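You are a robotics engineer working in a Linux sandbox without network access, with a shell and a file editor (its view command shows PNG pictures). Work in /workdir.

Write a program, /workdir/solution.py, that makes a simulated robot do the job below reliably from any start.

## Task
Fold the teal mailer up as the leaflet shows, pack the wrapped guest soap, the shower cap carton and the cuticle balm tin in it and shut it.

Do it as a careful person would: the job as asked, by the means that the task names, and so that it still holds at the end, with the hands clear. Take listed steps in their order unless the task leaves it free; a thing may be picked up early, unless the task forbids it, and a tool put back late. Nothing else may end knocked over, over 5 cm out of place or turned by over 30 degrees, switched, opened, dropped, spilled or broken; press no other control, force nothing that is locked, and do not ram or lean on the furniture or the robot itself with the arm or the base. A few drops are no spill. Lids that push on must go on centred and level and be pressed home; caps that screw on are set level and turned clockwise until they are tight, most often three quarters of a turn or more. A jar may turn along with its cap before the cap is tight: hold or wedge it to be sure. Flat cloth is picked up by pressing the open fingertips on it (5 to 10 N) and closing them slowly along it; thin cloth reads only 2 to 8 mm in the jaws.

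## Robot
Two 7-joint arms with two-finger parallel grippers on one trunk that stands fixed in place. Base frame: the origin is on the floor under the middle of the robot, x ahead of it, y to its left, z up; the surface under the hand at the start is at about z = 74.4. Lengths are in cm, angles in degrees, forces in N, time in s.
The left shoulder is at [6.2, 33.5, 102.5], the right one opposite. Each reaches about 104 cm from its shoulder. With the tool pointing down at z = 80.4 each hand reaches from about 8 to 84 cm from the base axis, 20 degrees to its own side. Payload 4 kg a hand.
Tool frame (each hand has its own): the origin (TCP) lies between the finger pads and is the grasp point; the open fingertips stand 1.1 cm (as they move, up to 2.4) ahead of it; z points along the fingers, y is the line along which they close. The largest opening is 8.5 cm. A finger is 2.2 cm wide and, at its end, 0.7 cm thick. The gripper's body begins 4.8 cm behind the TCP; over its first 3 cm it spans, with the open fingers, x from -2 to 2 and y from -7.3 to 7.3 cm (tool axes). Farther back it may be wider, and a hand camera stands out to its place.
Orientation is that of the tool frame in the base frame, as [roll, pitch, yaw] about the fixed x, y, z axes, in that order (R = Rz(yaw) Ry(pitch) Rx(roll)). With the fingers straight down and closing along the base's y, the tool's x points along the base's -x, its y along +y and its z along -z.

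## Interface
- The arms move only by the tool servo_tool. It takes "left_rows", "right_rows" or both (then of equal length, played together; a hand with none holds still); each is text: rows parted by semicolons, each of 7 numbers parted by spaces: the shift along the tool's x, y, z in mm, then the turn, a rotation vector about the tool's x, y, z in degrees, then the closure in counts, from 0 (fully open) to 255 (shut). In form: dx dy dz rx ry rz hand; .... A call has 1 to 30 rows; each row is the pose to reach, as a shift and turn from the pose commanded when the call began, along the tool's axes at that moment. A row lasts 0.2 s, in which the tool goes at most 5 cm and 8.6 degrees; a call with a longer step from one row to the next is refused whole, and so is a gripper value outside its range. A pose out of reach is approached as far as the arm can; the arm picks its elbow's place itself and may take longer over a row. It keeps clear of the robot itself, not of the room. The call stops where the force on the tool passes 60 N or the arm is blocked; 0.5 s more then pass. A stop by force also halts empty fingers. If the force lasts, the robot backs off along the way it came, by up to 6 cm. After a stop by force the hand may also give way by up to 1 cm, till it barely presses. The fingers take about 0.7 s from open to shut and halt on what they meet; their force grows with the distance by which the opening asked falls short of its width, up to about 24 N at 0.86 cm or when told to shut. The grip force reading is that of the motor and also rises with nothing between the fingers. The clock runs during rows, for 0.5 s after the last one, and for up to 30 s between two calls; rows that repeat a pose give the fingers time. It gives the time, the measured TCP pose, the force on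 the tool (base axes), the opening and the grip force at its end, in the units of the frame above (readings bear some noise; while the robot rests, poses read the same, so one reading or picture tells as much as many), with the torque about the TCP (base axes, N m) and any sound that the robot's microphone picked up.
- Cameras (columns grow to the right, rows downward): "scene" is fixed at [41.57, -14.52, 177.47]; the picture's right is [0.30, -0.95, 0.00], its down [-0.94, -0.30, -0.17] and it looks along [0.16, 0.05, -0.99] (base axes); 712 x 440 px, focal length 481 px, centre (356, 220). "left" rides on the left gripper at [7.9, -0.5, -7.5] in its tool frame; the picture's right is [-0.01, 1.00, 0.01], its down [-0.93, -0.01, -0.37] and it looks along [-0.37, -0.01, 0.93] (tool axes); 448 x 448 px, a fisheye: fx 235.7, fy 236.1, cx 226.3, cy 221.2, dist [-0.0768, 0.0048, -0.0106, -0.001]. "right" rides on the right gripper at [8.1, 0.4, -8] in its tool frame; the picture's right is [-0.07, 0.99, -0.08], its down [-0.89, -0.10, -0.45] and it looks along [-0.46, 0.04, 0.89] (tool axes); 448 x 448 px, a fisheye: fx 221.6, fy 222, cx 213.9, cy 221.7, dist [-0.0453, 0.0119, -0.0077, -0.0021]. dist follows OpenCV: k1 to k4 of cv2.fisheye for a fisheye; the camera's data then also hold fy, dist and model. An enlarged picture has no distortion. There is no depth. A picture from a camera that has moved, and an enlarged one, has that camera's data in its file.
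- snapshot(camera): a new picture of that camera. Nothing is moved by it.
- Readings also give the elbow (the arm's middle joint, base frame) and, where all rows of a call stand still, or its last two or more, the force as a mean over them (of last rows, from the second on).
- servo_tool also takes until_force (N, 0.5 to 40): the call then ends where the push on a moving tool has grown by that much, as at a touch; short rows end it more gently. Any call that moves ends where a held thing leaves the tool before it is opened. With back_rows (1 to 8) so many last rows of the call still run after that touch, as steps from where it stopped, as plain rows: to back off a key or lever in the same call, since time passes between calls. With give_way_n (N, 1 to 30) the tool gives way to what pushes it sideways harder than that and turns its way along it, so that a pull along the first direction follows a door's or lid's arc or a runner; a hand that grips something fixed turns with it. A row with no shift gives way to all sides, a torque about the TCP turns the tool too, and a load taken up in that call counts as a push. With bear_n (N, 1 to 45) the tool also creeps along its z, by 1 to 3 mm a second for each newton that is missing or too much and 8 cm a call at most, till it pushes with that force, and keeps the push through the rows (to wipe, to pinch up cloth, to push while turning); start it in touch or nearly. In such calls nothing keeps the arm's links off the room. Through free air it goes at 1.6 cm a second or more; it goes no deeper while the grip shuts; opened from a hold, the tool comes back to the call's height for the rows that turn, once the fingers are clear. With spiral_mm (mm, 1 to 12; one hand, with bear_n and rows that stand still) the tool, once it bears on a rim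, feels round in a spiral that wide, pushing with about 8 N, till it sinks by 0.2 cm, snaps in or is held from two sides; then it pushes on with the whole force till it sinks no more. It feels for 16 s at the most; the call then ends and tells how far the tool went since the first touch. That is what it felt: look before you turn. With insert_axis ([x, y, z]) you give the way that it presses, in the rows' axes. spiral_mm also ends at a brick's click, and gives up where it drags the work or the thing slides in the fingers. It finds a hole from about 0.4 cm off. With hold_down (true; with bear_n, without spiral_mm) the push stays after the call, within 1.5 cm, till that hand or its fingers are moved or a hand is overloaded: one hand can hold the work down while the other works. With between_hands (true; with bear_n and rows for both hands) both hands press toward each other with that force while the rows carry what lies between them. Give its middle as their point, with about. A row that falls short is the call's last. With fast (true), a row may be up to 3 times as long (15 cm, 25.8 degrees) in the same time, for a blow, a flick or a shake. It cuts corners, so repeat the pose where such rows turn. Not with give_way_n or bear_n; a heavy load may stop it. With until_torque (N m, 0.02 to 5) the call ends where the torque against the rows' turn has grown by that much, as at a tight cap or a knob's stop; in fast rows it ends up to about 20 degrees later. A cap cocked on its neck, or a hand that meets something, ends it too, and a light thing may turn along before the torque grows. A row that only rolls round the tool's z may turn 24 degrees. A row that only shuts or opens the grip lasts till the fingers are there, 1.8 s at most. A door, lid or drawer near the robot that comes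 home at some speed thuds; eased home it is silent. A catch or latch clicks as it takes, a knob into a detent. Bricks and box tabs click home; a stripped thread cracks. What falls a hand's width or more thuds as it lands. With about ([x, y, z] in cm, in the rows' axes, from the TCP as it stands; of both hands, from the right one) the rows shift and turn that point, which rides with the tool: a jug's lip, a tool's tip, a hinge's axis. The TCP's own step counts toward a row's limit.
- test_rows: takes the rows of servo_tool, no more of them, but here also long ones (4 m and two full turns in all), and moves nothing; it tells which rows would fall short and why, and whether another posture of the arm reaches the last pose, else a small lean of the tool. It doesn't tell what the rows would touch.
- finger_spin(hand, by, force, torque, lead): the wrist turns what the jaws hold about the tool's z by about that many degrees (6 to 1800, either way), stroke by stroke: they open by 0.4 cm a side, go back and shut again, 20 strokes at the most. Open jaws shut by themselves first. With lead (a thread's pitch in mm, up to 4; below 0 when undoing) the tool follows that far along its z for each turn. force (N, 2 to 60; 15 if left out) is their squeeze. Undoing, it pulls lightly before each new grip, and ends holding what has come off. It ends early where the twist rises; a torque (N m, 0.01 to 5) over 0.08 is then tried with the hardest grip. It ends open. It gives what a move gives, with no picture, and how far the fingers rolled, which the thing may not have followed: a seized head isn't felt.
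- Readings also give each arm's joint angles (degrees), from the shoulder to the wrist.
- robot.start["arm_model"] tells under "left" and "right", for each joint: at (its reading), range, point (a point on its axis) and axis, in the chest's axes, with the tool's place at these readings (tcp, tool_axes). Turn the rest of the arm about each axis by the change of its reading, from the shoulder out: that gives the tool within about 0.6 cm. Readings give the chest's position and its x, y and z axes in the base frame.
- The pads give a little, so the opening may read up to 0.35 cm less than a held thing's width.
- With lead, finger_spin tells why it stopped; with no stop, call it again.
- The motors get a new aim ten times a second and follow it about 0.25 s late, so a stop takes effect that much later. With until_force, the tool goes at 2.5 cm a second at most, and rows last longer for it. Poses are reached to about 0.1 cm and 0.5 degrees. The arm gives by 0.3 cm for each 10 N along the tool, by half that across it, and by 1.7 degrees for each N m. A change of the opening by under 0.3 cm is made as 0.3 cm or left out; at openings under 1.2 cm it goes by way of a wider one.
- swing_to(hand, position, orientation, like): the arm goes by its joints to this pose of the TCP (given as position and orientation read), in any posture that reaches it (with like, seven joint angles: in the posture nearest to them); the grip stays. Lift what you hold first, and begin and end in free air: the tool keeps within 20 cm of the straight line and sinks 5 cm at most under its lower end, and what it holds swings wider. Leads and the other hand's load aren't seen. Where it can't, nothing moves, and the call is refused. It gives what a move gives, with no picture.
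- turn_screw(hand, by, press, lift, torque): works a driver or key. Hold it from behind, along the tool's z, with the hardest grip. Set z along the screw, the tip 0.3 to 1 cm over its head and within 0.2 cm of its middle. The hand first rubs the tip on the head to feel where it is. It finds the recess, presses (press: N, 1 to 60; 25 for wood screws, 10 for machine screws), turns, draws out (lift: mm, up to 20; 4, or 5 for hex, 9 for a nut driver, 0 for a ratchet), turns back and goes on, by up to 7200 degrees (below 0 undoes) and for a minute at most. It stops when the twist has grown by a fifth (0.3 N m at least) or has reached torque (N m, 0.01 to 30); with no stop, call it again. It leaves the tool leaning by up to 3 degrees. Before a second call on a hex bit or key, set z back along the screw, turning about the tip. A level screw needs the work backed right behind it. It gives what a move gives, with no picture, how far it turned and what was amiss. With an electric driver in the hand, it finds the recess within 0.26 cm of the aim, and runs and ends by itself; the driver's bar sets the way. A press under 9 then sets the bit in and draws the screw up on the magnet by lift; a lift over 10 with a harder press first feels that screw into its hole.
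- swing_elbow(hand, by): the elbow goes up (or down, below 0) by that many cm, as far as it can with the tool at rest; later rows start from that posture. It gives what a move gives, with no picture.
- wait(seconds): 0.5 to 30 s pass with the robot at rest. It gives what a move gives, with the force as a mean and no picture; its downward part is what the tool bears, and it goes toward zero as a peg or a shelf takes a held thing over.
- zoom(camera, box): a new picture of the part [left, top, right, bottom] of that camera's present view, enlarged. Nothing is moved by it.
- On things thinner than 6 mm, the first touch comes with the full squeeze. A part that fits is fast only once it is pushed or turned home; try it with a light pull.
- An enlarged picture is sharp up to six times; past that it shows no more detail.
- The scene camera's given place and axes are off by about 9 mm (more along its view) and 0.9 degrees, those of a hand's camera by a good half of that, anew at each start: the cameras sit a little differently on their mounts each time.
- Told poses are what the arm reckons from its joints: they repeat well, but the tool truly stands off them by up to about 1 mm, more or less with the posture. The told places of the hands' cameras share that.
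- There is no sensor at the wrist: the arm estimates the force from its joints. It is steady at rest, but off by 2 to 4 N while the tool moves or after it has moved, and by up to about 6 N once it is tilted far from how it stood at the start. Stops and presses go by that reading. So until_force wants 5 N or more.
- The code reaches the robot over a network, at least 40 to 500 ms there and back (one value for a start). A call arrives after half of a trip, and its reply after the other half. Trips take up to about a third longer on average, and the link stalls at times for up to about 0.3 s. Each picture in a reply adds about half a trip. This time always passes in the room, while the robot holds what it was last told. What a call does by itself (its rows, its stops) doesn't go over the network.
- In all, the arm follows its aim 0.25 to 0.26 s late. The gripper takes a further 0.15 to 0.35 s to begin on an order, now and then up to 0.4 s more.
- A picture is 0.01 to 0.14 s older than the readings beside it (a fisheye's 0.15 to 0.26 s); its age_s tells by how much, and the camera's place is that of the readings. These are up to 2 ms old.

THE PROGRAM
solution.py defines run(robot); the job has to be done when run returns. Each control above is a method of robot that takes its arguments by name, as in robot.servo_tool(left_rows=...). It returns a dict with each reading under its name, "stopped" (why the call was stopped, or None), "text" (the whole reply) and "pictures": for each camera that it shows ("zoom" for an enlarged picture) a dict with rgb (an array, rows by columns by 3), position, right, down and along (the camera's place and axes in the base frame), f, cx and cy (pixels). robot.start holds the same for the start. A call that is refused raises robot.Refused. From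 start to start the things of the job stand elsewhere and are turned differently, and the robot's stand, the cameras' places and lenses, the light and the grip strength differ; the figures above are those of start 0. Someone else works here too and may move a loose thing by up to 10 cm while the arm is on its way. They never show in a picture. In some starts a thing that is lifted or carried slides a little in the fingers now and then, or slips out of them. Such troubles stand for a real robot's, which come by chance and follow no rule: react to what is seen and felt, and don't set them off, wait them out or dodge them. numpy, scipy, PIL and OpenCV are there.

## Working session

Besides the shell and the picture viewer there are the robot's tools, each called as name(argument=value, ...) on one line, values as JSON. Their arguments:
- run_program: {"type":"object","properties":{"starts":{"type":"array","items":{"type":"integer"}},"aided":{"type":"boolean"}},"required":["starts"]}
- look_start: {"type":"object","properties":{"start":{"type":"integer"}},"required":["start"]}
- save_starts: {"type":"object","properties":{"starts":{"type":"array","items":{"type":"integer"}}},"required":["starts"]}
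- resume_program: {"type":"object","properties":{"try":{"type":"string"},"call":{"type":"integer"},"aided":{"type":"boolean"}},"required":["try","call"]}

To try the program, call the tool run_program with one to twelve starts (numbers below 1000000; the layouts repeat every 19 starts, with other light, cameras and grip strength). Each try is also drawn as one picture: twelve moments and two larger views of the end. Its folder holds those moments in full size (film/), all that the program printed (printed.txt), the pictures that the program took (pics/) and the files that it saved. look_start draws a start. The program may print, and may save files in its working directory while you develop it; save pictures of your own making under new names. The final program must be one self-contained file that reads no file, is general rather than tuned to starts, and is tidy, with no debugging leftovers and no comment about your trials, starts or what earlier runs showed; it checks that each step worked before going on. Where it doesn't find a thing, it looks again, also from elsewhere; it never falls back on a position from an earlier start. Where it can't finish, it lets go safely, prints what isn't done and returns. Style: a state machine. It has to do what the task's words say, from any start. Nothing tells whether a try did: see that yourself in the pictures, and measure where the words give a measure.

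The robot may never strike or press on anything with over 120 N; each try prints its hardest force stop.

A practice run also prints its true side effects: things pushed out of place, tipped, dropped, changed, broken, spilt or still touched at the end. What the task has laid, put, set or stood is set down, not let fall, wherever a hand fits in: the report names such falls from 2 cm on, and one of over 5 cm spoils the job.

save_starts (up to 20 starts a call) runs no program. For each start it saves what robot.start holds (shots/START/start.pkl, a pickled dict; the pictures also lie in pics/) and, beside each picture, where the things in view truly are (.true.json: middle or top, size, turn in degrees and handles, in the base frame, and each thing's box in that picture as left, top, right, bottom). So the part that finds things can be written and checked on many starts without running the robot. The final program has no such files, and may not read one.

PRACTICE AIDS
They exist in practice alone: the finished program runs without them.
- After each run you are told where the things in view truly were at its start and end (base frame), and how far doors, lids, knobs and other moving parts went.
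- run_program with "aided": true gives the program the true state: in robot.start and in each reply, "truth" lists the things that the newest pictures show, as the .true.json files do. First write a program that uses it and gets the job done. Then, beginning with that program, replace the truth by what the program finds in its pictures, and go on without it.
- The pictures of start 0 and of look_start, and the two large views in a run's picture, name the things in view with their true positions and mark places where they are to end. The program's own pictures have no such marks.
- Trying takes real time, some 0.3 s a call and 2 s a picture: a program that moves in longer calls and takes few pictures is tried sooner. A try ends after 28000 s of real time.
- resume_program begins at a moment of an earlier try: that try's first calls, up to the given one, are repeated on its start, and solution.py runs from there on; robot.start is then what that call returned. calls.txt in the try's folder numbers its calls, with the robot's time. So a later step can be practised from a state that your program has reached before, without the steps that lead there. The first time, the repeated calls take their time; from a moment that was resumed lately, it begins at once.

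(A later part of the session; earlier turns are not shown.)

run_program(starts=[11,12,13,14,15,16], aided=true)

```text
start 11: the program ran to its end; ended at 933 s after 493 calls; force stops 0; side effects: none; picture: runs/049_start11/film.png
truly, at the start (base frame, cm): teal mailer middle [54.1, 19.3, 73.7], turned -167.0 degrees; wrapped guest soap middle [67.3, -11.0, 74.4], turned 120.0 degrees; teal mailer inside top [54.2, 18.9, 73.8], turned -167.0 degrees; shower cap carton middle [59.7, -22.9, 74.4], turned -63.0 degrees; cuticle balm tin middle [44.4, 49.1, 74.5], turned -136.0 degrees; teal mailer tuck flap middle [59.8, -5.0, 73.7], turned to -0.0 degrees (shut 90.0, open 0.0); teal mailer right lid wing middle [47.4, 0.2, 73.7], turned to 0.0 degrees (shut 90.0, open 0.0); teal mailer lid middle [58.0, 2.9, 73.7], turned to -0.0 degrees (shut 90.0, open 0.0); teal mailer front wall middle [52.2, 27.6, 73.7], turned to 0.0 degrees (shut 90.0, open 0.0); teal mailer left front ear middle [63.7, 30.1, 73.7], turned to -0.0 degrees (shut 90.0, open 0.0); teal mailer right front ear middle [40.7, 24.8, 73.7], turned to -0.0 degrees (shut 90.0, open 0.0); teal mailer right back ear middle [44.5, 8.5, 73.7], turned to 0.0 degrees (shut 90.0, open 0.0); teal mailer left lid wing middle [68.6, 5.2, 73.7], turned to 0.0 degrees (shut 90.0, open 0.0); teal mailer back wall middle [56.1, 11.0, 73.7], turned to -0.0 degrees (shut 90.0, open 0.0); teal mailer left outer wall middle [66.3, 22.2, 73.7], turned to -0.0 degrees (shut 90.0, open 0.0); teal mailer left wall top middle [69.4, 22.9, 73.7], turned to 0.0 degrees (shut 90.0, open 0.0)
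truly, at the end (base frame, cm): teal mailer right wall top middle [57.3, -9.6, 79.5], turned to 87.9 degrees (shut 90.0, open 0.0); teal mailer left wall top middle [57.5, 9.1, 79.5], turned to 87.7 degrees (shut 90.0, open 0.0); teal mailer right lid wing middle [57.1, -9.1, 77.3], turned to 88.1 degrees (shut 90.0, open 0.0); teal mailer right outer wall middle [57.3, -9.9, 76.6], turned to 89.6 degrees (shut 90.0, open 0.0); teal mailer right inner wall middle [57.3, -9.4, 76.6], turned to 92.2 degrees (shut 90.0, open 0.0); teal mailer left lid wing middle [57.3, 8.6, 77.3], turned to 88.2 degrees (shut 90.0, open 0.0); teal mailer left outer wall middle [57.5, 9.4, 76.6], turned to 89.6 degrees (shut 90.0, open 0.0); teal mailer left inner wall middle [57.5, 8.9, 76.6], turned to 92.3 degrees (shut 90.0, open 0.0); teal mailer lid middle [57.4, -0.2, 79.4], turned to 89.1 degrees (shut 90.0, open 0.0); teal mailer tuck flap middle [52.0, -0.2, 76.8], turned to 90.5 degrees (shut 90.0, open 0.0); teal mailer front wall middle [51.8, -0.2, 76.5], turned to 89.1 degrees (shut 90.0, open 0.0); teal mailer back wall middle [62.9, -0.3, 76.6], turned to 91.3 degrees (shut 90.0, open 0.0)
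truly, parts that move: teal mailer tuck flap turns from 90 (shut) to 0 (open) degrees: -0 at the start, -0 to 113.1 on the way, 90.5 at the end; teal mailer right lid wing turns from 90 (shut) to 0 (open) degrees: 0 at the start, -7.4 to 98.6 on the way, 88.1 at the end; teal mailer lid turns from 90 (shut) to 0 (open) degrees: -0 at the start, -3.9 to 89.1 on the way, 89.1 at the end; teal mailer front wall turns from 90 (shut) to 0 (open) degrees: 0 at the start, -49.7 to 133.1 on the way, 89.1 at the end; teal mailer left front ear turns from 90 (shut) to 0 (open) degrees: -0 at the start, -0 to 172 on the way, 89.5 at the end; teal mailer right front ear turns from 90 (shut) to 0 (open) degrees: -0 at the start, -0 to 165.2 on the way, 89.5 at the end; teal mailer right back ear turns from 90 (shut) to 0 (open) degrees: 0 at the start, 0 to 172 on the way, 89.5 at the end; teal mailer left lid wing turns from 90 (shut) to 0 (open) degrees: 0 at the start, 0 to 97.9 on the way, 88.2 at the end
The mailer is folded, packed and shut.

start 12: the program ran to its end; ended at 783 s after 450 calls; force stops 0; side effects: none; picture: runs/049_start12/film.png
truly, at the start (base frame, cm): teal mailer middle [45.1, -14.1, 74.4], turned -63.0 degrees; wrapped guest soap middle [53.9, -43.1, 75.1], turned -35.0 degrees; teal mailer inside top [45.5, -14.0, 74.5], turned -63.0 degrees; shower cap carton middle [65.5, 21.5, 75.2], turned 11.0 degrees; cuticle balm tin middle [32.0, -32.8, 75.2], turned -9.0 degrees; teal mailer right inner wall middle [53.6, -30.8, 74.4], turned to 0.0 degrees (shut 90.0, open 0.0); teal mailer right wall top middle [52.2, -28.1, 74.4], turned to 0.0 degrees (shut 90.0, open 0.0); teal mailer right front ear middle [43.0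, -28.4, 74.4], turned to -0.0 degrees (shut 90.0, open 0.0); teal mailer right outer wall middle [50.8, -25.3, 74.4], turned to 0.0 degrees (shut 90.0, open 0.0); teal mailer left back ear middle [47.2, 0.2, 74.4], turned to 0.0 degrees (shut 90.0, open 0.0); teal mailer left inner wall middle [36.7, 2.6, 74.4], turned to 0.0 degrees (shut 90.0, open 0.0); teal mailer left wall top middle [38.1, -0.2, 74.4], turned to 0.0 degrees (shut 90.0, open 0.0); teal mailer left lid wing middle [55.4, 3.3, 74.4], turned to 0.0 degrees (shut 90.0, open 0.0); teal mailer left outer wall middle [39.5, -3.0, 74.4], turned to -0.0 degrees (shut 90.0, open 0.0); teal mailer right back ear middle [57.9, -20.9, 74.4], turned to 0.0 degrees (shut 90.0, open 0.0); teal mailer back wall middle [52.7, -10.3, 74.4], turned to -0.0 degrees (shut 90.0, open 0.0)
truly, at the end (base frame, cm): teal mailer middle [57.4, -0.3, 74.4], turned -90.0 degrees; wrapped guest soap middle [56.8, -6.3, 75.3], turned 176.0 degrees; shower cap carton middle [56.7, 5.8, 75.4], turned -177.0 degrees; teal mailer right wall top middle [57.4, -9.7, 80.2], turned to 87.8 degrees (shut 90.0, open 0.0); teal mailer left wall top middle [57.4, 9.1, 80.2], turned to 88.5 degrees (shut 90.0, open 0.0); teal mailer right lid wing middle [57.2, -9.1, 78.0], turned to 88.5 degrees (shut 90.0, open 0.0); teal mailer right outer wall middle [57.4, -9.9, 77.3], turned to 89.6 degrees (shut 90.0, open 0.0); teal mailer right inner wall middle [57.4, -9.4, 77.4], turned to 91.9 degrees (shut 90.0, open 0.0); teal mailer left lid wing middle [57.2, 8.5, 78.0], turned to 88.0 degrees (shut 90.0, open 0.0); teal mailer left outer wall middle [57.4, 9.3, 77.3], turned to 89.6 degrees (shut 90.0, open 0.0); teal mailer left inner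 wall middle [57.4, 8.8, 77.4], turned to 91.7 degrees (shut 90.0, open 0.0); teal mailer lid middle [57.4, -0.3, 80.2], turned to 89.2 degrees (shut 90.0, open 0.0); teal mailer tuck flap middle [51.9, -0.3, 77.5], turned to 90.4 degrees (shut 90.0, open 0.0); teal mailer front wall middle [51.7, -0.3, 77.3], turned to 89.1 degrees (shut 90.0, open 0.0); teal mailer back wall middle [62.9, -0.3, 77.3], turned to 91.3 degrees (shut 90.0, open 0.0)
truly, parts that move: teal mailer right inner wall turns from 90 (shut) to 0 (open) degrees: 0 at the start, 0 to 103.8 on the way, 91.9 at the end; teal mailer right wall top turns from 90 (shut) to 0 (open) degrees: 0 at the start, 0 to 103.3 on the way, 87.8 at the end; teal mailer right front ear turns from 90 (shut) to 0 (open) degrees: -0 at the start, -0 to 171.2 on the way, 89.5 at the end; teal mailer right outer wall turns from 90 (shut) to 0 (open) degrees: 0 at the start, -0.6 to 90.4 on the way, 89.6 at the end; teal mailer left back ear turns from 90 (shut) to 0 (open) degrees: 0 at the start, 0 to 172 on the way, 89.5 at the end; teal mailer left inner wall turns from 90 (shut) to 0 (open) degrees: 0 at the start, 0 to 107.2 on the way, 91.7 at the end; teal mailer left wall top turns from 90 (shut) to 0 (open) degrees: 0 at the start, -0.1 to 103 on the way, 88.5 at the end; teal mailer left lid wing turns from 90 (shut) to 0 (open) degrees: 0 at the start, -7.9 to 97.9 on the way, 88 at the end
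pack: what the hand held has slipped out
The mailer is folded, packed and shut.

start 13: the program ran to its end; ended at 1565 s after 975 calls; force stops 0; side effects: none; picture: runs/049_start13/film.png
truly, at the start (base frame, cm): teal mailer middle [45.4, 8.3, 73.9], turned 107.0 degrees; wrapped guest soap middle [57.8, -25.5, 74.8], turned 178.0 degrees; teal mailer inside top [45.0, 8.2, 74.0], turned 107.0 degrees; shower cap carton middle [64.7, -23.1, 74.7], turned 91.0 degrees; cuticle balm tin middle [57.5, 25.7, 74.7], turned 90.0 degrees; teal mailer right front ear middle [49.9, 22.0, 73.9], turned to -0.0 degrees (shut 90.0, open 0.0); teal mailer front wall middle [53.5, 10.8, 73.9], turned to 0.0 degrees (shut 90.0, open 0.0); teal mailer right outer wall middle [41.8, 20.2, 73.9], turned to -0.0 degrees (shut 90.0, open 0.0); teal mailer left inner wall middle [50.9, -9.6, 73.9], turned to -0.0 degrees (shut 90.0, open 0.0); teal mailer right wall top middle [40.8, 23.2, 73.9], turned to -0.0 degrees (shut 90.0, open 0.0); teal mailer left wall top middle [50.0, -6.6, 73.9], turned to -0.0 degrees (shut 90.0, open 0.0); teal mailer right inner wall middle [39.9, 26.2, 73.9], turned to 0.0 degrees (shut 90.0, open 0.0); teal mailer left outer wall middle [49.1, -3.7, 73.9], turned to -0.0 degrees (shut 90.0, open 0.0); teal mailer right back ear middle [34.0, 17.1, 73.9], turned to -0.0 degrees (shut 90.0, open 0.0); teal mailer left front ear middle [56.9, -0.5, 73.9], turned to -0.0 degrees (shut 90.0, open 0.0); teal mailer back wall middle [37.3, 5.8, 73.9], turned to -0.0 degrees (shut 90.0, open 0.0)
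truly, at the end (base frame, cm): teal mailer middle [57.6, -0.2, 73.9], turned -90.0 degrees; wrapped guest soap middle [56.8, -6.1, 75.0], turned -3.0 degrees; teal mailer inside top [58.0, -0.2, 74.0], turned -90.0 degrees; shower cap carton middle [57.0, 5.9, 74.9], turned -178.0 degrees; teal mailer right wall top middle [57.7, -9.5, 79.8], turned to 88.3 degrees (shut 90.0, open 0.0); teal mailer left wall top middle [57.6, 9.2, 79.8], turned to 86.9 degrees (shut 90.0, open 0.0); teal mailer left front ear middle [54.4, 9.2, 76.7], turned to 89.5 degrees (shut 90.0, open 0.0); teal mailer right outer wall middle [57.7, -9.8, 76.9], turned to 89.6 degrees (shut 90.0, open 0.0); teal mailer left outer wall middle [57.6, 9.4, 76.9], turned to 89.5 degrees (shut 90.0, open 0.0); teal mailer right lid wing middle [57.5, -9.0, 77.4], turned to 88.2 degrees (shut 90.0, open 0.0); teal mailer left lid wing middle [57.4, 8.6, 77.4], turned to 88.9 degrees (shut 90.0, open 0.0); teal mailer right inner wall middle [57.7, -9.3, 76.9], turned to 91.7 degrees (shut 90.0, open 0.0); teal mailer left inner wall middle [57.6, 8.9, 76.9], turned to 92.4 degrees (shut 90.0, open 0.0); teal mailer left back ear middle [60.6, 9.2, 76.6], turned to 89.5 degrees (shut 90.0, open 0.0); teal mailer right back ear middle [60.7, -9.5, 76.6], turned to 89.5 degrees (shut 90.0, open 0.0); teal mailer lid middle [57.6, -0.2, 79.6], turned to 90.1 degrees (shut 90.0, open 0.0)
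truly, parts that move: teal mailer right front ear turns from 90 (shut) to 0 (open) degrees: -0 at the start, -0 to 171.5 on the way, 89.5 at the end; teal mailer front wall turns from 90 (shut) to 0 (open) degrees: 0 at the start, -50.2 to 133.8 on the way, 89.1 at the end; teal mailer right outer wall turns from 90 (shut) to 0 (open) degrees: -0 at the start, -0.9 to 90.4 on the way, 89.6 at the end; teal mailer left inner wall turns from 90 (shut) to 0 (open) degrees: -0 at the start, -0.3 to 127.5 on the way, 92.4 at the end; teal mailer right wall top turns from 90 (shut) to 0 (open) degrees: -0 at the start, -0.1 to 103.4 on the way, 88.3 at the end; teal mailer left wall top turns from 90 (shut) to 0 (open) degrees: -0 at the start, -0.6 to 88.2 on the way, 86.9 at the end; teal mailer right inner wall turns from 90 (shut) to 0 (open) degrees: 0 at the start, 0 to 107 on the way, 91.7 at the end; teal mailer left outer wall turns from 90 (shut) to 0 (open) degrees: -0 at the start, -33.3 to 90.5 on the way, 89.5 at the end
bend_side_up: the side has not stayed up
The mailer is folded, packed and shut.

start 14: the program ran to its end; ended at 1105 s after 588 calls; force stops 0; side effects: none; picture: runs/049_start14/film.png
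truly, at the start (base frame, cm): teal mailer middle [63.0, -6.5, 73.2], turned 99.0 degrees; wrapped guest soap middle [70.1, -31.1, 74.0], turned -158.0 degrees; teal mailer inside top [62.6, -6.6, 73.3], turned 99.0 degrees; shower cap carton middle [36.2, -32.0, 74.0], turned -172.0 degrees; cuticle balm tin middle [44.4, 24.1, 73.9], turned 91.0 degrees; teal mailer left back ear middle [56.7, -19.5, 73.2], turned to 0.0 degrees (shut 90.0, open 0.0); teal mailer left lid wing middle [47.9, -20.0, 73.2], turned to 0.0 degrees (shut 90.0, open 0.0); teal mailer right inner wall middle [60.1, 12.0, 73.2], turned to 0.0 degrees (shut 90.0, open 0.0); teal mailer left inner wall middle [66.0, -25.0, 73.2], turned to 0.0 degrees (shut 90.0, open 0.0); teal mailer left wall top middle [65.5, -21.9, 73.2], turned to 0.0 degrees (shut 90.0, open 0.0); teal mailer right wall top middle [60.6, 8.9, 73.2], turned to 0.0 degrees (shut 90.0, open 0.0); teal mailer right back ear middle [52.9, 3.8, 73.2], turned to 0.0 degrees (shut 90.0, open 0.0); teal mailer left outer wall middle [65.0, -18.9, 73.2], turned to -0.0 degrees (shut 90.0, open 0.0); teal mailer right outer wall middle [61.1, 5.8, 73.2], turned to -0.0 degrees (shut 90.0, open 0.0); teal mailer right lid wing middle [44.5, 1.6, 73.2], turned to 0.0 degrees (shut 90.0, open 0.0); teal mailer lid middle [46.4, -9.2, 73.2], turned to -0.0 degrees (shut 90.0, open 0.0)
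truly, at the end (base frame, cm): teal mailer middle [57.6, -0.2, 73.2], turned -90.0 degrees; wrapped guest soap middle [56.5, -6.0, 74.2], turned -6.0 degrees; shower cap carton middle [56.5, 5.7, 74.2], turned -180.0 degrees; cuticle balm tin middle [56.9, -0.1, 74.1], turned -133.0 degrees; teal mailer right wall top middle [57.5, -9.6, 79.0], turned to 87.7 degrees (shut 90.0, open 0.0); teal mailer left wall top middle [57.6, 9.1, 79.0], turned to 87.7 degrees (shut 90.0, open 0.0); teal mailer right outer wall middle [57.5, -9.8, 76.1], turned to 89.6 degrees (shut 90.0, open 0.0); teal mailer right lid wing middle [57.4, -9.0, 76.7], turned to 88.6 degrees (shut 90.0, open 0.0); teal mailer left outer wall middle [57.6, 9.4, 76.1], turned to 89.6 degrees (shut 90.0, open 0.0); teal mailer right inner wall middle [57.5, -9.3, 76.2], turned to 92.0 degrees (shut 90.0, open 0.0); teal mailer left lid wing middle [57.5, 8.6, 76.7], turned to 88.5 degrees (shut 90.0, open 0.0); teal mailer left inner wall middle [57.6, 8.9, 76.2], turned to 92.0 degrees (shut 90.0, open 0.0); teal mailer lid middle [57.6, -0.2, 78.8], turned to 90.8 degrees (shut 90.0, open 0.0); teal mailer front wall middle [51.9, -0.2, 76.1], turned to 89.1 degrees (shut 90.0, open 0.0); teal mailer tuck flap middle [52.1, -0.2, 76.0], turned to 88.8 degrees (shut 90.0, open 0.0); teal mailer back wall middle [63.1, -0.3, 76.1], turned to 91.3 degrees (shut 90.0, open 0.0)
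truly, parts that move: teal mailer left back ear turns from 90 (shut) to 0 (open) degrees: 0 at the start, 0 to 172 on the way, 89.5 at the end; teal mailer left lid wing turns from 90 (shut) to 0 (open) degrees: 0 at the start, -7.6 to 97.8 on the way, 88.5 at the end; teal mailer right inner wall turns from 90 (shut) to 0 (open) degrees: 0 at the start, -0.2 to 106.7 on the way, 92 at the end; teal mailer left inner wall turns from 90 (shut) to 0 (open) degrees: 0 at the start, 0 to 105.4 on the way, 92 at the end; teal mailer left wall top turns from 90 (shut) to 0 (open) degrees: 0 at the start, 0 to 103.5 on the way, 87.7 at the end; teal mailer right wall top turns from 90 (shut) to 0 (open) degrees: 0 at the start, -0.3 to 103.6 on the way, 87.7 at the end; teal mailer right back ear turns from 90 (shut) to 0 (open) degrees: 0 at the start, -0.1 to 172 on the way, 89.5 at the end; teal mailer left outer wall turns from 90 (shut) to 0 (open) degrees: -0 at the start, -0.8 to 90.4 on the way, 89.6 at the end
pack: what the hand held has slipped out
pack: what the hand held has slipped out
The mailer is folded, packed and shut.

start 15: the program ran to its end; ended at 972 s after 452 calls; force stops 0; side effects: none; picture: runs/049_start15/film.png
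truly, at the start (base frame, cm): teal mailer middle [59.2, -15.1, 74.8], turned 66.0 degrees; wrapped guest soap middle [68.8, -43.9, 75.6], turned 60.0 degrees; teal mailer inside top [58.8, -14.9, 74.9], turned 66.0 degrees; shower cap carton middle [63.1, 22.0, 75.6], turned -161.0 degrees; cuticle balm tin middle [40.6, -33.6, 75.5], turned 76.0 degrees; teal mailer tuck flap middle [36.4, -5.0, 74.8], turned to -0.0 degrees (shut 90.0, open 0.0); teal mailer right lid wing middle [48.0, 1.8, 74.8], turned to 0.0 degrees (shut 90.0, open 0.0); teal mailer lid middle [43.7, -8.3, 74.8], turned to -0.0 degrees (shut 90.0, open 0.0); teal mailer left inner wall middle [51.7, -32.2, 74.8], turned to 0.0 degrees (shut 90.0, open 0.0); teal mailer left wall top middle [52.9, -29.4, 74.8], turned to 0.0 degrees (shut 90.0, open 0.0); teal mailer left outer wall middle [54.2, -26.5, 74.8], turned to -0.0 degrees (shut 90.0, open 0.0); teal mailer right back ear middle [56.3, -0.9, 74.8], turned to 0.0 degrees (shut 90.0, open 0.0); teal mailer left front ear middle [62.1, -29.2, 74.8], turned to -0.0 degrees (shut 90.0, open 0.0); teal mailer back wall middle [51.4, -11.6, 74.8], turned to -0.0 degrees (shut 90.0, open 0.0); teal mailer left back ear middle [46.8, -22.5, 74.8], turned to 0.0 degrees (shut 90.0, open 0.0); teal mailer left lid wing middle [39.2, -18.2, 74.8], turned to 0.0 degrees (shut 90.0, open 0.0)
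truly, at the end (base frame, cm): teal mailer right wall top middle [57.5, -9.4, 80.6], turned to 87.7 degrees (shut 90.0, open 0.0); teal mailer left wall top middle [57.7, 9.3, 80.6], turned to 88.1 degrees (shut 90.0, open 0.0); teal mailer right lid wing middle [57.4, -8.9, 78.4], turned to 88.3 degrees (shut 90.0, open 0.0); teal mailer right outer wall middle [57.5, -9.7, 77.7], turned to 89.6 degrees (shut 90.0, open 0.0); teal mailer left lid wing middle [57.5, 8.8, 78.4], turned to 88.1 degrees (shut 90.0, open 0.0); teal mailer left outer wall middle [57.7, 9.5, 77.7], turned to 89.6 degrees (shut 90.0, open 0.0); teal mailer right inner wall middle [57.5, -9.2, 77.8], turned to 92.2 degrees (shut 90.0, open 0.0); teal mailer left inner wall middle [57.7, 9.1, 77.8], turned to 92.0 degrees (shut 90.0, open 0.0); teal mailer lid middle [57.6, -0.1, 80.5], turned to 89.4 degrees (shut 90.0, open 0.0); teal mailer tuck flap middle [52.2, 0.0, 77.9], turned to 90.2 degrees (shut 90.0, open 0.0); teal mailer front wall middle [52.0, 0.0, 77.7], turned to 89.1 degrees (shut 90.0, open 0.0); teal mailer back wall middle [63.1, -0.1, 77.7], turned to 91.3 degrees (shut 90.0, open 0.0)
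truly, parts that move: teal mailer tuck flap turns from 90 (shut) to 0 (open) degrees: -0 at the start, -0.5 to 113 on the way, 90.2 at the end; teal mailer right lid wing turns from 90 (shut) to 0 (open) degrees: 0 at the start, -0.6 to 96.5 on the way, 88.3 at the end; teal mailer lid turns from 90 (shut) to 0 (open) degrees: -0 at the start, -4.6 to 89.4 on the way, 89.4 at the end; teal mailer left inner wall turns from 90 (shut) to 0 (open) degrees: 0 at the start, 0 to 103.5 on the way, 92 at the end; teal mailer left wall top turns from 90 (shut) to 0 (open) degrees: 0 at the start, -0.1 to 103.1 on the way, 88.1 at the end; teal mailer left outer wall turns from 90 (shut) to 0 (open) degrees: -0 at the start, -0.7 to 90.3 on the way, 89.6 at the end; teal mailer right back ear turns from 90 (shut) to 0 (open) degrees: 0 at the start, 0 to 172 on the way, 89.5 at the end; teal mailer left front ear turns from 90 (shut) to 0 (open) degrees: -0 at the start, -0 to 172 on the way, 89.5 at the end
The mailer is folded, packed and shut.

start 16: the program ran to its end; ended at 898 s after 446 calls; force stops 0; side effects: none; picture: runs/049_start16/film.png
truly, at the start (base frame, cm): teal mailer middle [45.1, -15.7, 74.7], turned -101.0 degrees; wrapped guest soap middle [54.5, -44.8, 75.4], turned 97.0 degrees; teal mailer inside top [45.5, -15.8, 74.8], turned -101.0 degrees; shower cap carton middle [75.4, 9.3, 75.5], turned -5.0 degrees; cuticle balm tin middle [47.7, -49.4, 75.5], turned 177.0 degrees; teal mailer left inner wall middle [48.8, 2.6, 74.7], turned to 0.0 degrees (shut 90.0, open 0.0); teal mailer left wall top middle [48.1, -0.4, 74.7], turned to 0.0 degrees (shut 90.0, open 0.0); teal mailer left back ear middle [55.6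, -5.8, 74.7], turned to 0.0 degrees (shut 90.0, open 0.0); teal mailer left outer wall middle [47.5, -3.4, 74.7], turned to -0.0 degrees (shut 90.0, open 0.0); teal mailer right inner wall middle [41.4, -34.0, 74.7], turned to 0.0 degrees (shut 90.0, open 0.0); teal mailer left lid wing middle [63.9, -8.3, 74.7], turned to 0.0 degrees (shut 90.0, open 0.0); teal mailer right wall top middle [42.0, -31.0, 74.7], turned to 0.0 degrees (shut 90.0, open 0.0); teal mailer left front ear middle [39.2, -2.5, 74.7], turned to -0.0 degrees (shut 90.0, open 0.0); teal mailer right outer wall middle [42.6, -28.0, 74.7], turned to 0.0 degrees (shut 90.0, open 0.0); teal mailer right back ear middle [50.9, -28.9, 74.7], turned to 0.0 degrees (shut 90.0, open 0.0); teal mailer back wall middle [53.4, -17.4, 74.7], turned to -0.0 degrees (shut 90.0, open 0.0)
truly, at the end (base frame, cm): teal mailer middle [57.8, -0.2, 74.7], turned -90.0 degrees; wrapped guest soap middle [57.0, -5.2, 75.6], turned -4.0 degrees; shower cap carton middle [57.1, 2.6, 75.7], turned -88.0 degrees; cuticle balm tin middle [56.6, 0.1, 77.4], turned 97.0 degrees; teal mailer right wall top middle [57.7, -9.6, 80.5], turned to 87.3 degrees (shut 90.0, open 0.0); teal mailer left wall top middle [57.8, 9.2, 80.5], turned to 88.1 degrees (shut 90.0, open 0.0); teal mailer right lid wing middle [57.5, -9.0, 78.4], turned to 88.9 degrees (shut 90.0, open 0.0); teal mailer right outer wall middle [57.7, -9.8, 77.6], turned to 89.5 degrees (shut 90.0, open 0.0); teal mailer left lid wing middle [57.6, 8.6, 78.4], turned to 88.5 degrees (shut 90.0, open 0.0); teal mailer left outer wall middle [57.8, 9.4, 77.6], turned to 89.6 degrees (shut 90.0, open 0.0); teal mailer right inner wall middle [57.7, -9.3, 77.7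], turned to 92.0 degrees (shut 90.0, open 0.0); teal mailer left inner wall middle [57.8, 8.9, 77.7], turned to 91.5 degrees (shut 90.0, open 0.0); teal mailer lid middle [57.7, -0.2, 80.6], turned to 88.4 degrees (shut 90.0, open 0.0); teal mailer tuck flap middle [52.3, -0.2, 78.0], turned to 91.2 degrees (shut 90.0, open 0.0); teal mailer front wall middle [52.1, -0.2, 77.6], turned to 89.1 degrees (shut 90.0, open 0.0); teal mailer back wall middle [63.3, -0.2, 77.6], turned to 91.3 degrees (shut 90.0, open 0.0)
truly, parts that move: teal mailer left inner wall turns from 90 (shut) to 0 (open) degrees: 0 at the start, 0 to 102.9 on the way, 91.5 at the end; teal mailer left wall top turns from 90 (shut) to 0 (open) degrees: 0 at the start, 0 to 103.3 on the way, 88.1 at the end; teal mailer left back ear turns from 90 (shut) to 0 (open) degrees: 0 at the start, 0 to 171.9 on the way, 89.5 at the end; teal mailer left outer wall turns from 90 (shut) to 0 (open) degrees: -0 at the start, -0.5 to 90.4 on the way, 89.6 at the end; teal mailer right inner wall turns from 90 (shut) to 0 (open) degrees: 0 at the start, 0 to 110.7 on the way, 92 at the end; teal mailer left lid wing turns from 90 (shut) to 0 (open) degrees: 0 at the start, -8 to 99.5 on the way, 88.5 at the end; teal mailer right wall top turns from 90 (shut) to 0 (open) degrees: 0 at the start, 0 to 88.2 on the way, 87.3 at the end; teal mailer left front ear turns from 90 (shut) to 0 (open) degrees: -0 at the start, -0 to 172 on the way, 89.5 at the end
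pack: the hand has come away empty
pack: what the hand held has slipped out
The mailer is folded, packed and shut.
```

```bash
cd /workdir && grep -E "^(==|aside|slid|SETBACK)" runs/049_start13/log.txt | sed -E 's/\|l.*\|M/M/' | cut -c1-110 | head -70
```

```text
== survey #0 wide 0
== make_room #24 wide 55
aside cuticle balm tin [55.  45.  73.8]
== make_room #45 wide 55
aside cuticle balm tin [41.  54.  73.8]
aside wrapped guest soap [ 61.  -35.   73.8]
== make_room #66 wide 54
aside cuticle balm tin [41.  54.  73.8]
aside shower cap carton [ 67.  -24.   73.8]
== make_room #87 wide 54
aside cuticle balm tin [41.  54.  73.8]
== slide_to_edge #93 wide 54
slid #102 t=154 M[10.2 0.4 0.2] 137 0
== slide_to_edge #109 wide 54
slid #118 t=178 M[8.2 2.3 0.2] 121 0
== slide_to_edge #125 wide 55
slid #135 t=201 M[8.4 3.2 0.2] 109 0
== slide_to_edge #142 wide 54
slid #152 t=227 M[6.8 1.1 0.2] 83 0
== slide_to_edge #159 wide 54
slid #168 t=250 M[3.8 1.8 0.2] 63 0
== slide_to_edge #175 wide 54
slid #186 t=277 M[2.5 0.6 0.2] 52 0
== slide_to_edge #193 wide 54
slid #204 t=304 M[ 3.1 -0.3 0.2] 42 0
== slide_to_edge #211 wide 54
slid #220 t=327 M[ 3.3 -0.5 0.2] 20 0
== slide_to_edge #227 wide 54
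slid #239 t=352 M[2.7 0. 0.2] 11 0
== slide_to_edge #246 wide 55
slid #255 t=376 M[2.1 0.2 0.2] 6 0
== slide_to_edge #262 wide 55
slid #272 t=399 M[1.9 0.4 0.2] 5 0
== slide_to_edge #279 wide 55
slid #289 t=424 M[1.8 0.3 0.2] 4 0
== slide_to_edge #296 wide 55
slid #308 t=449 M[1.8 0.3 0.2] 4 0
== slide_to_edge #315 wide 55
slid #325 t=471 M[1.8 0.4 0.2] 4 0
== slide_to_edge #332 wide 55
slid #343 t=496 M[1.7 0.5 0.2] 4 0
== slide_to_edge #350 wide 55
slid #360 t=520 M[1.7 0.5 0.2] 4 0
== slide_to_edge #367 wide 54
slid #376 t=542 M[1.6 0.6 0.2] 4 0
== slide_to_edge #383 wide 54
slid #393 t=565 M[1.6 0.6 0.2] 4 0
== slide_to_edge #400 wide 55
slid #410 t=589 M[1.6 0.6 0.2] 4 0
== slide_to_edge #417 wide 54
slid #428 t=613 M[1.6 0.6 0.2] 4 0
== slide_to_edge #435 wide 55
slid #445 t=637 M[1.6 0.6 0.2] 4 0
== slide_to_edge #452 wide 55
slid #462 t=660 M[1.6 0.5 0.2] 4 0
== slide_to_edge #469 wide 55
slid #479 t=684 M[1.6 0.6 0.2] 4 0
== slide_to_edge #486 wide 55
slid #496 t=708 M[1.5 0.6 0.2] 4 0
== slide_to_edge #503 wide 54
slid #513 t=730 M[1.5 0.6 0.2] 4 0
== slide_to_edge #520 wide 55
slid #530 t=753 M[1.5 0.6 0.2] 3 0
== slide_to_edge #537 wide 54
slid #547 t=777 M[1.5 0.6 0.2] 3 0
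== slide_to_edge #554 wide 54
slid #563 t=800 M[1.5 0.6 0.2] 3 0
== slide_to_edge #570 wide 54
slid #579 t=823 M[1.5 0.6 0.2] 3 0
== slide_to_edge #586 wide 54
```

```bash
cd /workdir && awk '/^== pack/{p=1} /^== turn_wings/{p=0} p' runs/049_start16/log.txt | sed -E 's/ (bw|fw|lbe|lfe|liw|low|lwt|rbe|rfe|riw|row|rwt|llw|rlw|l)=-?[0-9]+//g' | cut -c1-210
```

```text
== pack #196 wide 50
fit #204 t=451 r=991 [47.2 -0.1 74.5] -89.8 match 0.99 |M[ 0.1 -0.3 0.2] -0.2
  item wrapped none 0.10
  item shower  none 0.10
  item cuticle none 0.10
fit #213 t=465 r=1005 [47.2 -0.1 74.5] -89.8 match 0.98 |M[ 0.1 -0.3 0.2] -0.2
  item wrapped [ 60.2 -45.8] 13 score 0.19 err [1.3 0. ] -84
  item shower  [75.4  9.8] 173 score 0.17 err [-0.1  0.4] -0
  item cuticle [ 47.8 -49.8] 39 score 0.46 err [ 0.1 -0.4] 42
  item wrapped [ 59. -46.] 98 score 0.27 err [ 0.1 -0.2] 1
  item wrapped [ 59.2 -54.4] 98 score 0.33 err [ 0.3 -0.3] 0
  item wrapped [ 58.4 -54. ] 98 score 0.31 err [-0.5  0.1] -0
gripped 16.7 #226 t=490 |l[-29. -0.1 24.8] F[0 0 1] w3.48 |r[53.9 10.9 0.4] F[-3 1 0] w4.20 |M[ 0.1 -0.3 0.2] -0 0
fit #232 t=499 r=1044 [47.1 -0.1 74.5] -89.6 match 0.99 |M[ 0.1 -0.2 0.2] -0.4
set down #236 t=509 |l[-29.1 0.1 24.8] F[-1 -1 0] w3.48 |r[ 2.1 -0.6 0.7] F[-1 -2 -2] w5.52 |M[ 0.1 -0.2 0.2] -0 0 wra[ 2.1 -0.7 1.1] -2
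pushed #241 t=518 |l[-29.1 0.1 24.8] F[-1 0 1] w3.48 |r[ 1. -0.5 4.2] F[-1 -2 2] w0.00 |M[ 0.1 -0.2 0.2] -0 0 wra[ 5. -0.9 1.1] -3
== pack #242 wide 59
fit #248 t=528 r=1080 [47.1 -0.1 74.5] -89.7 match 0.98 |M[ 0.1 -0.3 0.2] -0.3
  item wrapped [46.3 -5.3] -4 score 0.32 err [ 0.  -0.2] -1
  item shower  none 0.10
  item cuticle none 0.10
fit #257 t=543 r=1093 [47.2 -0.1 74.5] -89.7 match 0.98 |M[ 0.1 -0.3 0.2] -0.3
  item shower  [75.4  9.8] 173 score 0.17 err [-0.1  0.4] -0
  item cuticle [ 47.8 -49.8] 39 score 0.46 err [ 0.1 -0.4] 42
  item shower  [75.6  9.6] -7 score 0.25 err [0.1 0.2] -0
  item shower  [75.6  9.8] -7 score 0.26 err [0.1 0.4] -0
  ! stopped in row 2 (left hand): the held thing left the tool; the commanded pose is now the measured one
  ! stopped in row 4 (left hand): the held thing left the tool; the commanded pose is now the measured one
gripped 1.7 #272 t=568 |l[-9.6 28.7 1.3] F[0 0 4] w4.56 |r[29. -0.3 24.9] F[-1 -1 -1] w8.50 |M[ 0.1 -0.3 0.2] -0 0
SETBACK the hand has come away empty #274 t=570 |l[-9.7 28.5 3.4] F[-1 1 -1] w4.52[ 6 72 -48 41 48 70 61] |r[29. -0.3 24.9] F[-1 -1 -1] w8.50[-56 38 -74 95 16 68 52] |M[ 0.1 -0.3 0.2] -0 0
== pack #277 wide 54
fit #281 t=579 r=1129 [47.2 -0.1 74.5] -89.7 match 0.98 |M[ 0.1 -0.3 0.2] -0.3
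  item wrapped [46.4 -5.5] -4 score 0.32 err [ 0.1 -0.4] -1
  item shower  none 0.10
  item cuticle none 0.10
fit #290 t=595 r=1143 [47.1 -0.1 74.5] -89.7 match 0.99 |M[ 0.1 -0.2 0.2] -0.3
  item shower  [76.2  9.4] 173 score 0.17 err [-0.2  0.2] -0
  item cuticle [ 47.8 -49.8] 39 score 0.46 err [ 0.1 -0.4] 42
  item shower  [76.4  9.6] -7 score 0.25 err [0.  0.4] 0
  item shower  [76.6  9.6] -7 score 0.28 err [0.2 0.4] 0
gripped 13.1 #300 t=612 |l[-9.7 29.6 1. ] F[-1 -1 -1] w6.00 |r[28.9 -0.3 24.9] F[-2 -4 0] w8.50 |M[ 0.1 -0.2 0.2] -0 0
fit #306 t=619 r=1170 [47.2 -0.1 74.5] -90.0 match 1.00 |M[ 0.1 -0.3 0.2] 0.0
set down #310 t=629 |l[-2.7 -0.6 1.5] F[-1 0 2] w7.32 |r[28.9 -0.2 24.9] F[-1 -4 1] w8.50 |M[-0.2 -0.3 0.2] 0 0 wra[ 4.8 -0.9 1.1] -3 sho[-3. -1. 1.2] -87
  ! stopped in row 6 (left hand): the force on the tool changed by as much as was asked; the commanded pose now lies on the row's line, as far along as the tool got
pushed #314 t=635 |l[-1.3 -0.6 4. ] F[0 1 1] w0.00 |r[28.9 -0.1 24.9] F[-1 -2 0] w8.50 |M[-0.2 -0.3 0.2] 0 0 wra[ 4.8 -0.9 1.1] -3 sho[-3. -1. 1.2] -87
== pack #315 wide 55
fit #321 t=646 r=1202 [47.2 0.2 74.5] -89.8 match 0.97 |M[ 0.1 -0.3 0.2] -0.2
  item wrapped [46.4 -5.2] -4 score 0.32 err [ 0.1 -0.3] -1
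  item shower  [46.2  2.6] 92 score 0.31 err [-0.  -0.3] -1
  item cuticle none 0.10
fit #330 t=660 r=1218 [47.1 0.2 74.5] -89.8 match 0.99 |M[ 0.1 -0.2 0.2] -0.2
  item cuticle [ 47.8 -49.8] 40 score 0.46 err [ 0.1 -0.4] 43
  item cuticle [ 47.6 -50. ] -15 score 0.43 err [-0.1 -0.6] -12
  item cuticle [ 47.4 -49.8] -37 score 0.58 err [-0.3 -0.4] -34
gripped 18.0 #340 t=676 |l[-28.8 -0. 24.9] F[0 0 0] w0.00 |r[50. 0.1 0.6] F[-1 -2 -2] w4.08 |M[ 0.1 -0.2 0.2] -0 0
fit #346 t=683 r=1247 [47.1 0.2 74.5] -89.5 match 0.99 |M[ 0.1 -0.2 0.2] -0.5
  ! stopped in row 5 (right hand): the held thing left the tool; the commanded pose is now the measured one
SETBACK what the hand held has slipped out #348 t=686 |l[-28.7 0.1 24.9] F[-1 0 -1] w0.00[-56 37 -75 93 16 71 52] |r[14.7 -1.8 8. ] F[-1 -3 -1] w3.56[-14 53 -70 103 56 66 88] |M[ 0.1 -0.2 0.2] -0 0
== pack #351 wide 55
fit #355 t=696 r=1261 [47.2 0.3 74.5] -89.8 match 0.98 |M[ 0.1 -0.3 0.2] -0.2
  item wrapped [46.4 -5.1] -4 score 0.32 err [ 0.1 -0.2] -1
  item shower  [46.2  2.7] 92 score 0.31 err [-0.  -0.2] -1
  item cuticle none 0.10
fit #364 t=712 r=1278 [47.1 0.2 74.5] -89.7 match 0.98 |M[ 0.1 -0.2 0.2] -0.3
  item cuticle [ 46.2 -19.8] -42 score 0.43 err [0.1 0. ] -8
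  item cuticle [ 46.4 -20.4] -43 score 0.54 err [ 0.3 -0.6] -9
  item cuticle [ 46.2 -20.4] -40 score 0.60 err [ 0.1 -0.6] -6
gripped 17.4 #374 t=727 |l[-28.7 0. 24.9] F[-1 -1 -1] w0.00 |r[20.7 -1.1 0.5] F[-2 -2 2] w4.04 |M[ 0.1 -0.2 0.2] 1 0
fit #380 t=733 r=1304 [47.1 0.2 74.5] -88.6 match 0.99 |M[ 0.1 -0.2 0.2] -0.4
  ! stopped in row 3 (right hand): the force on the tool changed by as much as was asked; the commanded pose now lies on the row's line, as far along as the tool got
set down #384 t=745 |l[-28.7 0.6 24.9] F[0 0 0] w0.00 |r[-0.2 -0.6 2.2] F[-1 -1 0] w5.36 |M[ 0.1 -0.2 0.2] -0 0 wra[ 5.1 -0.9 1.1] -4 sho[-2.8 -0.8 1.2] -88 cut[-0.2 -1.1 2.9] -83
== pack #386 wide 54
fit #392 t=756 r=1333 [47.2 0.3 74.5] -88.8 match 0.99 |M[ 0.2 -0.3 0.2] -0.2
  item wrapped [46.4 -5.1] -3 score 0.32 err [-0.  -0.2] 0
  item shower  [46.2  4.5] 91 score 0.19 err [-0.1  1.5] -2
  item cuticle [46.   0.1] -26 score 0.32 err [-0.  -0.3] 56
```

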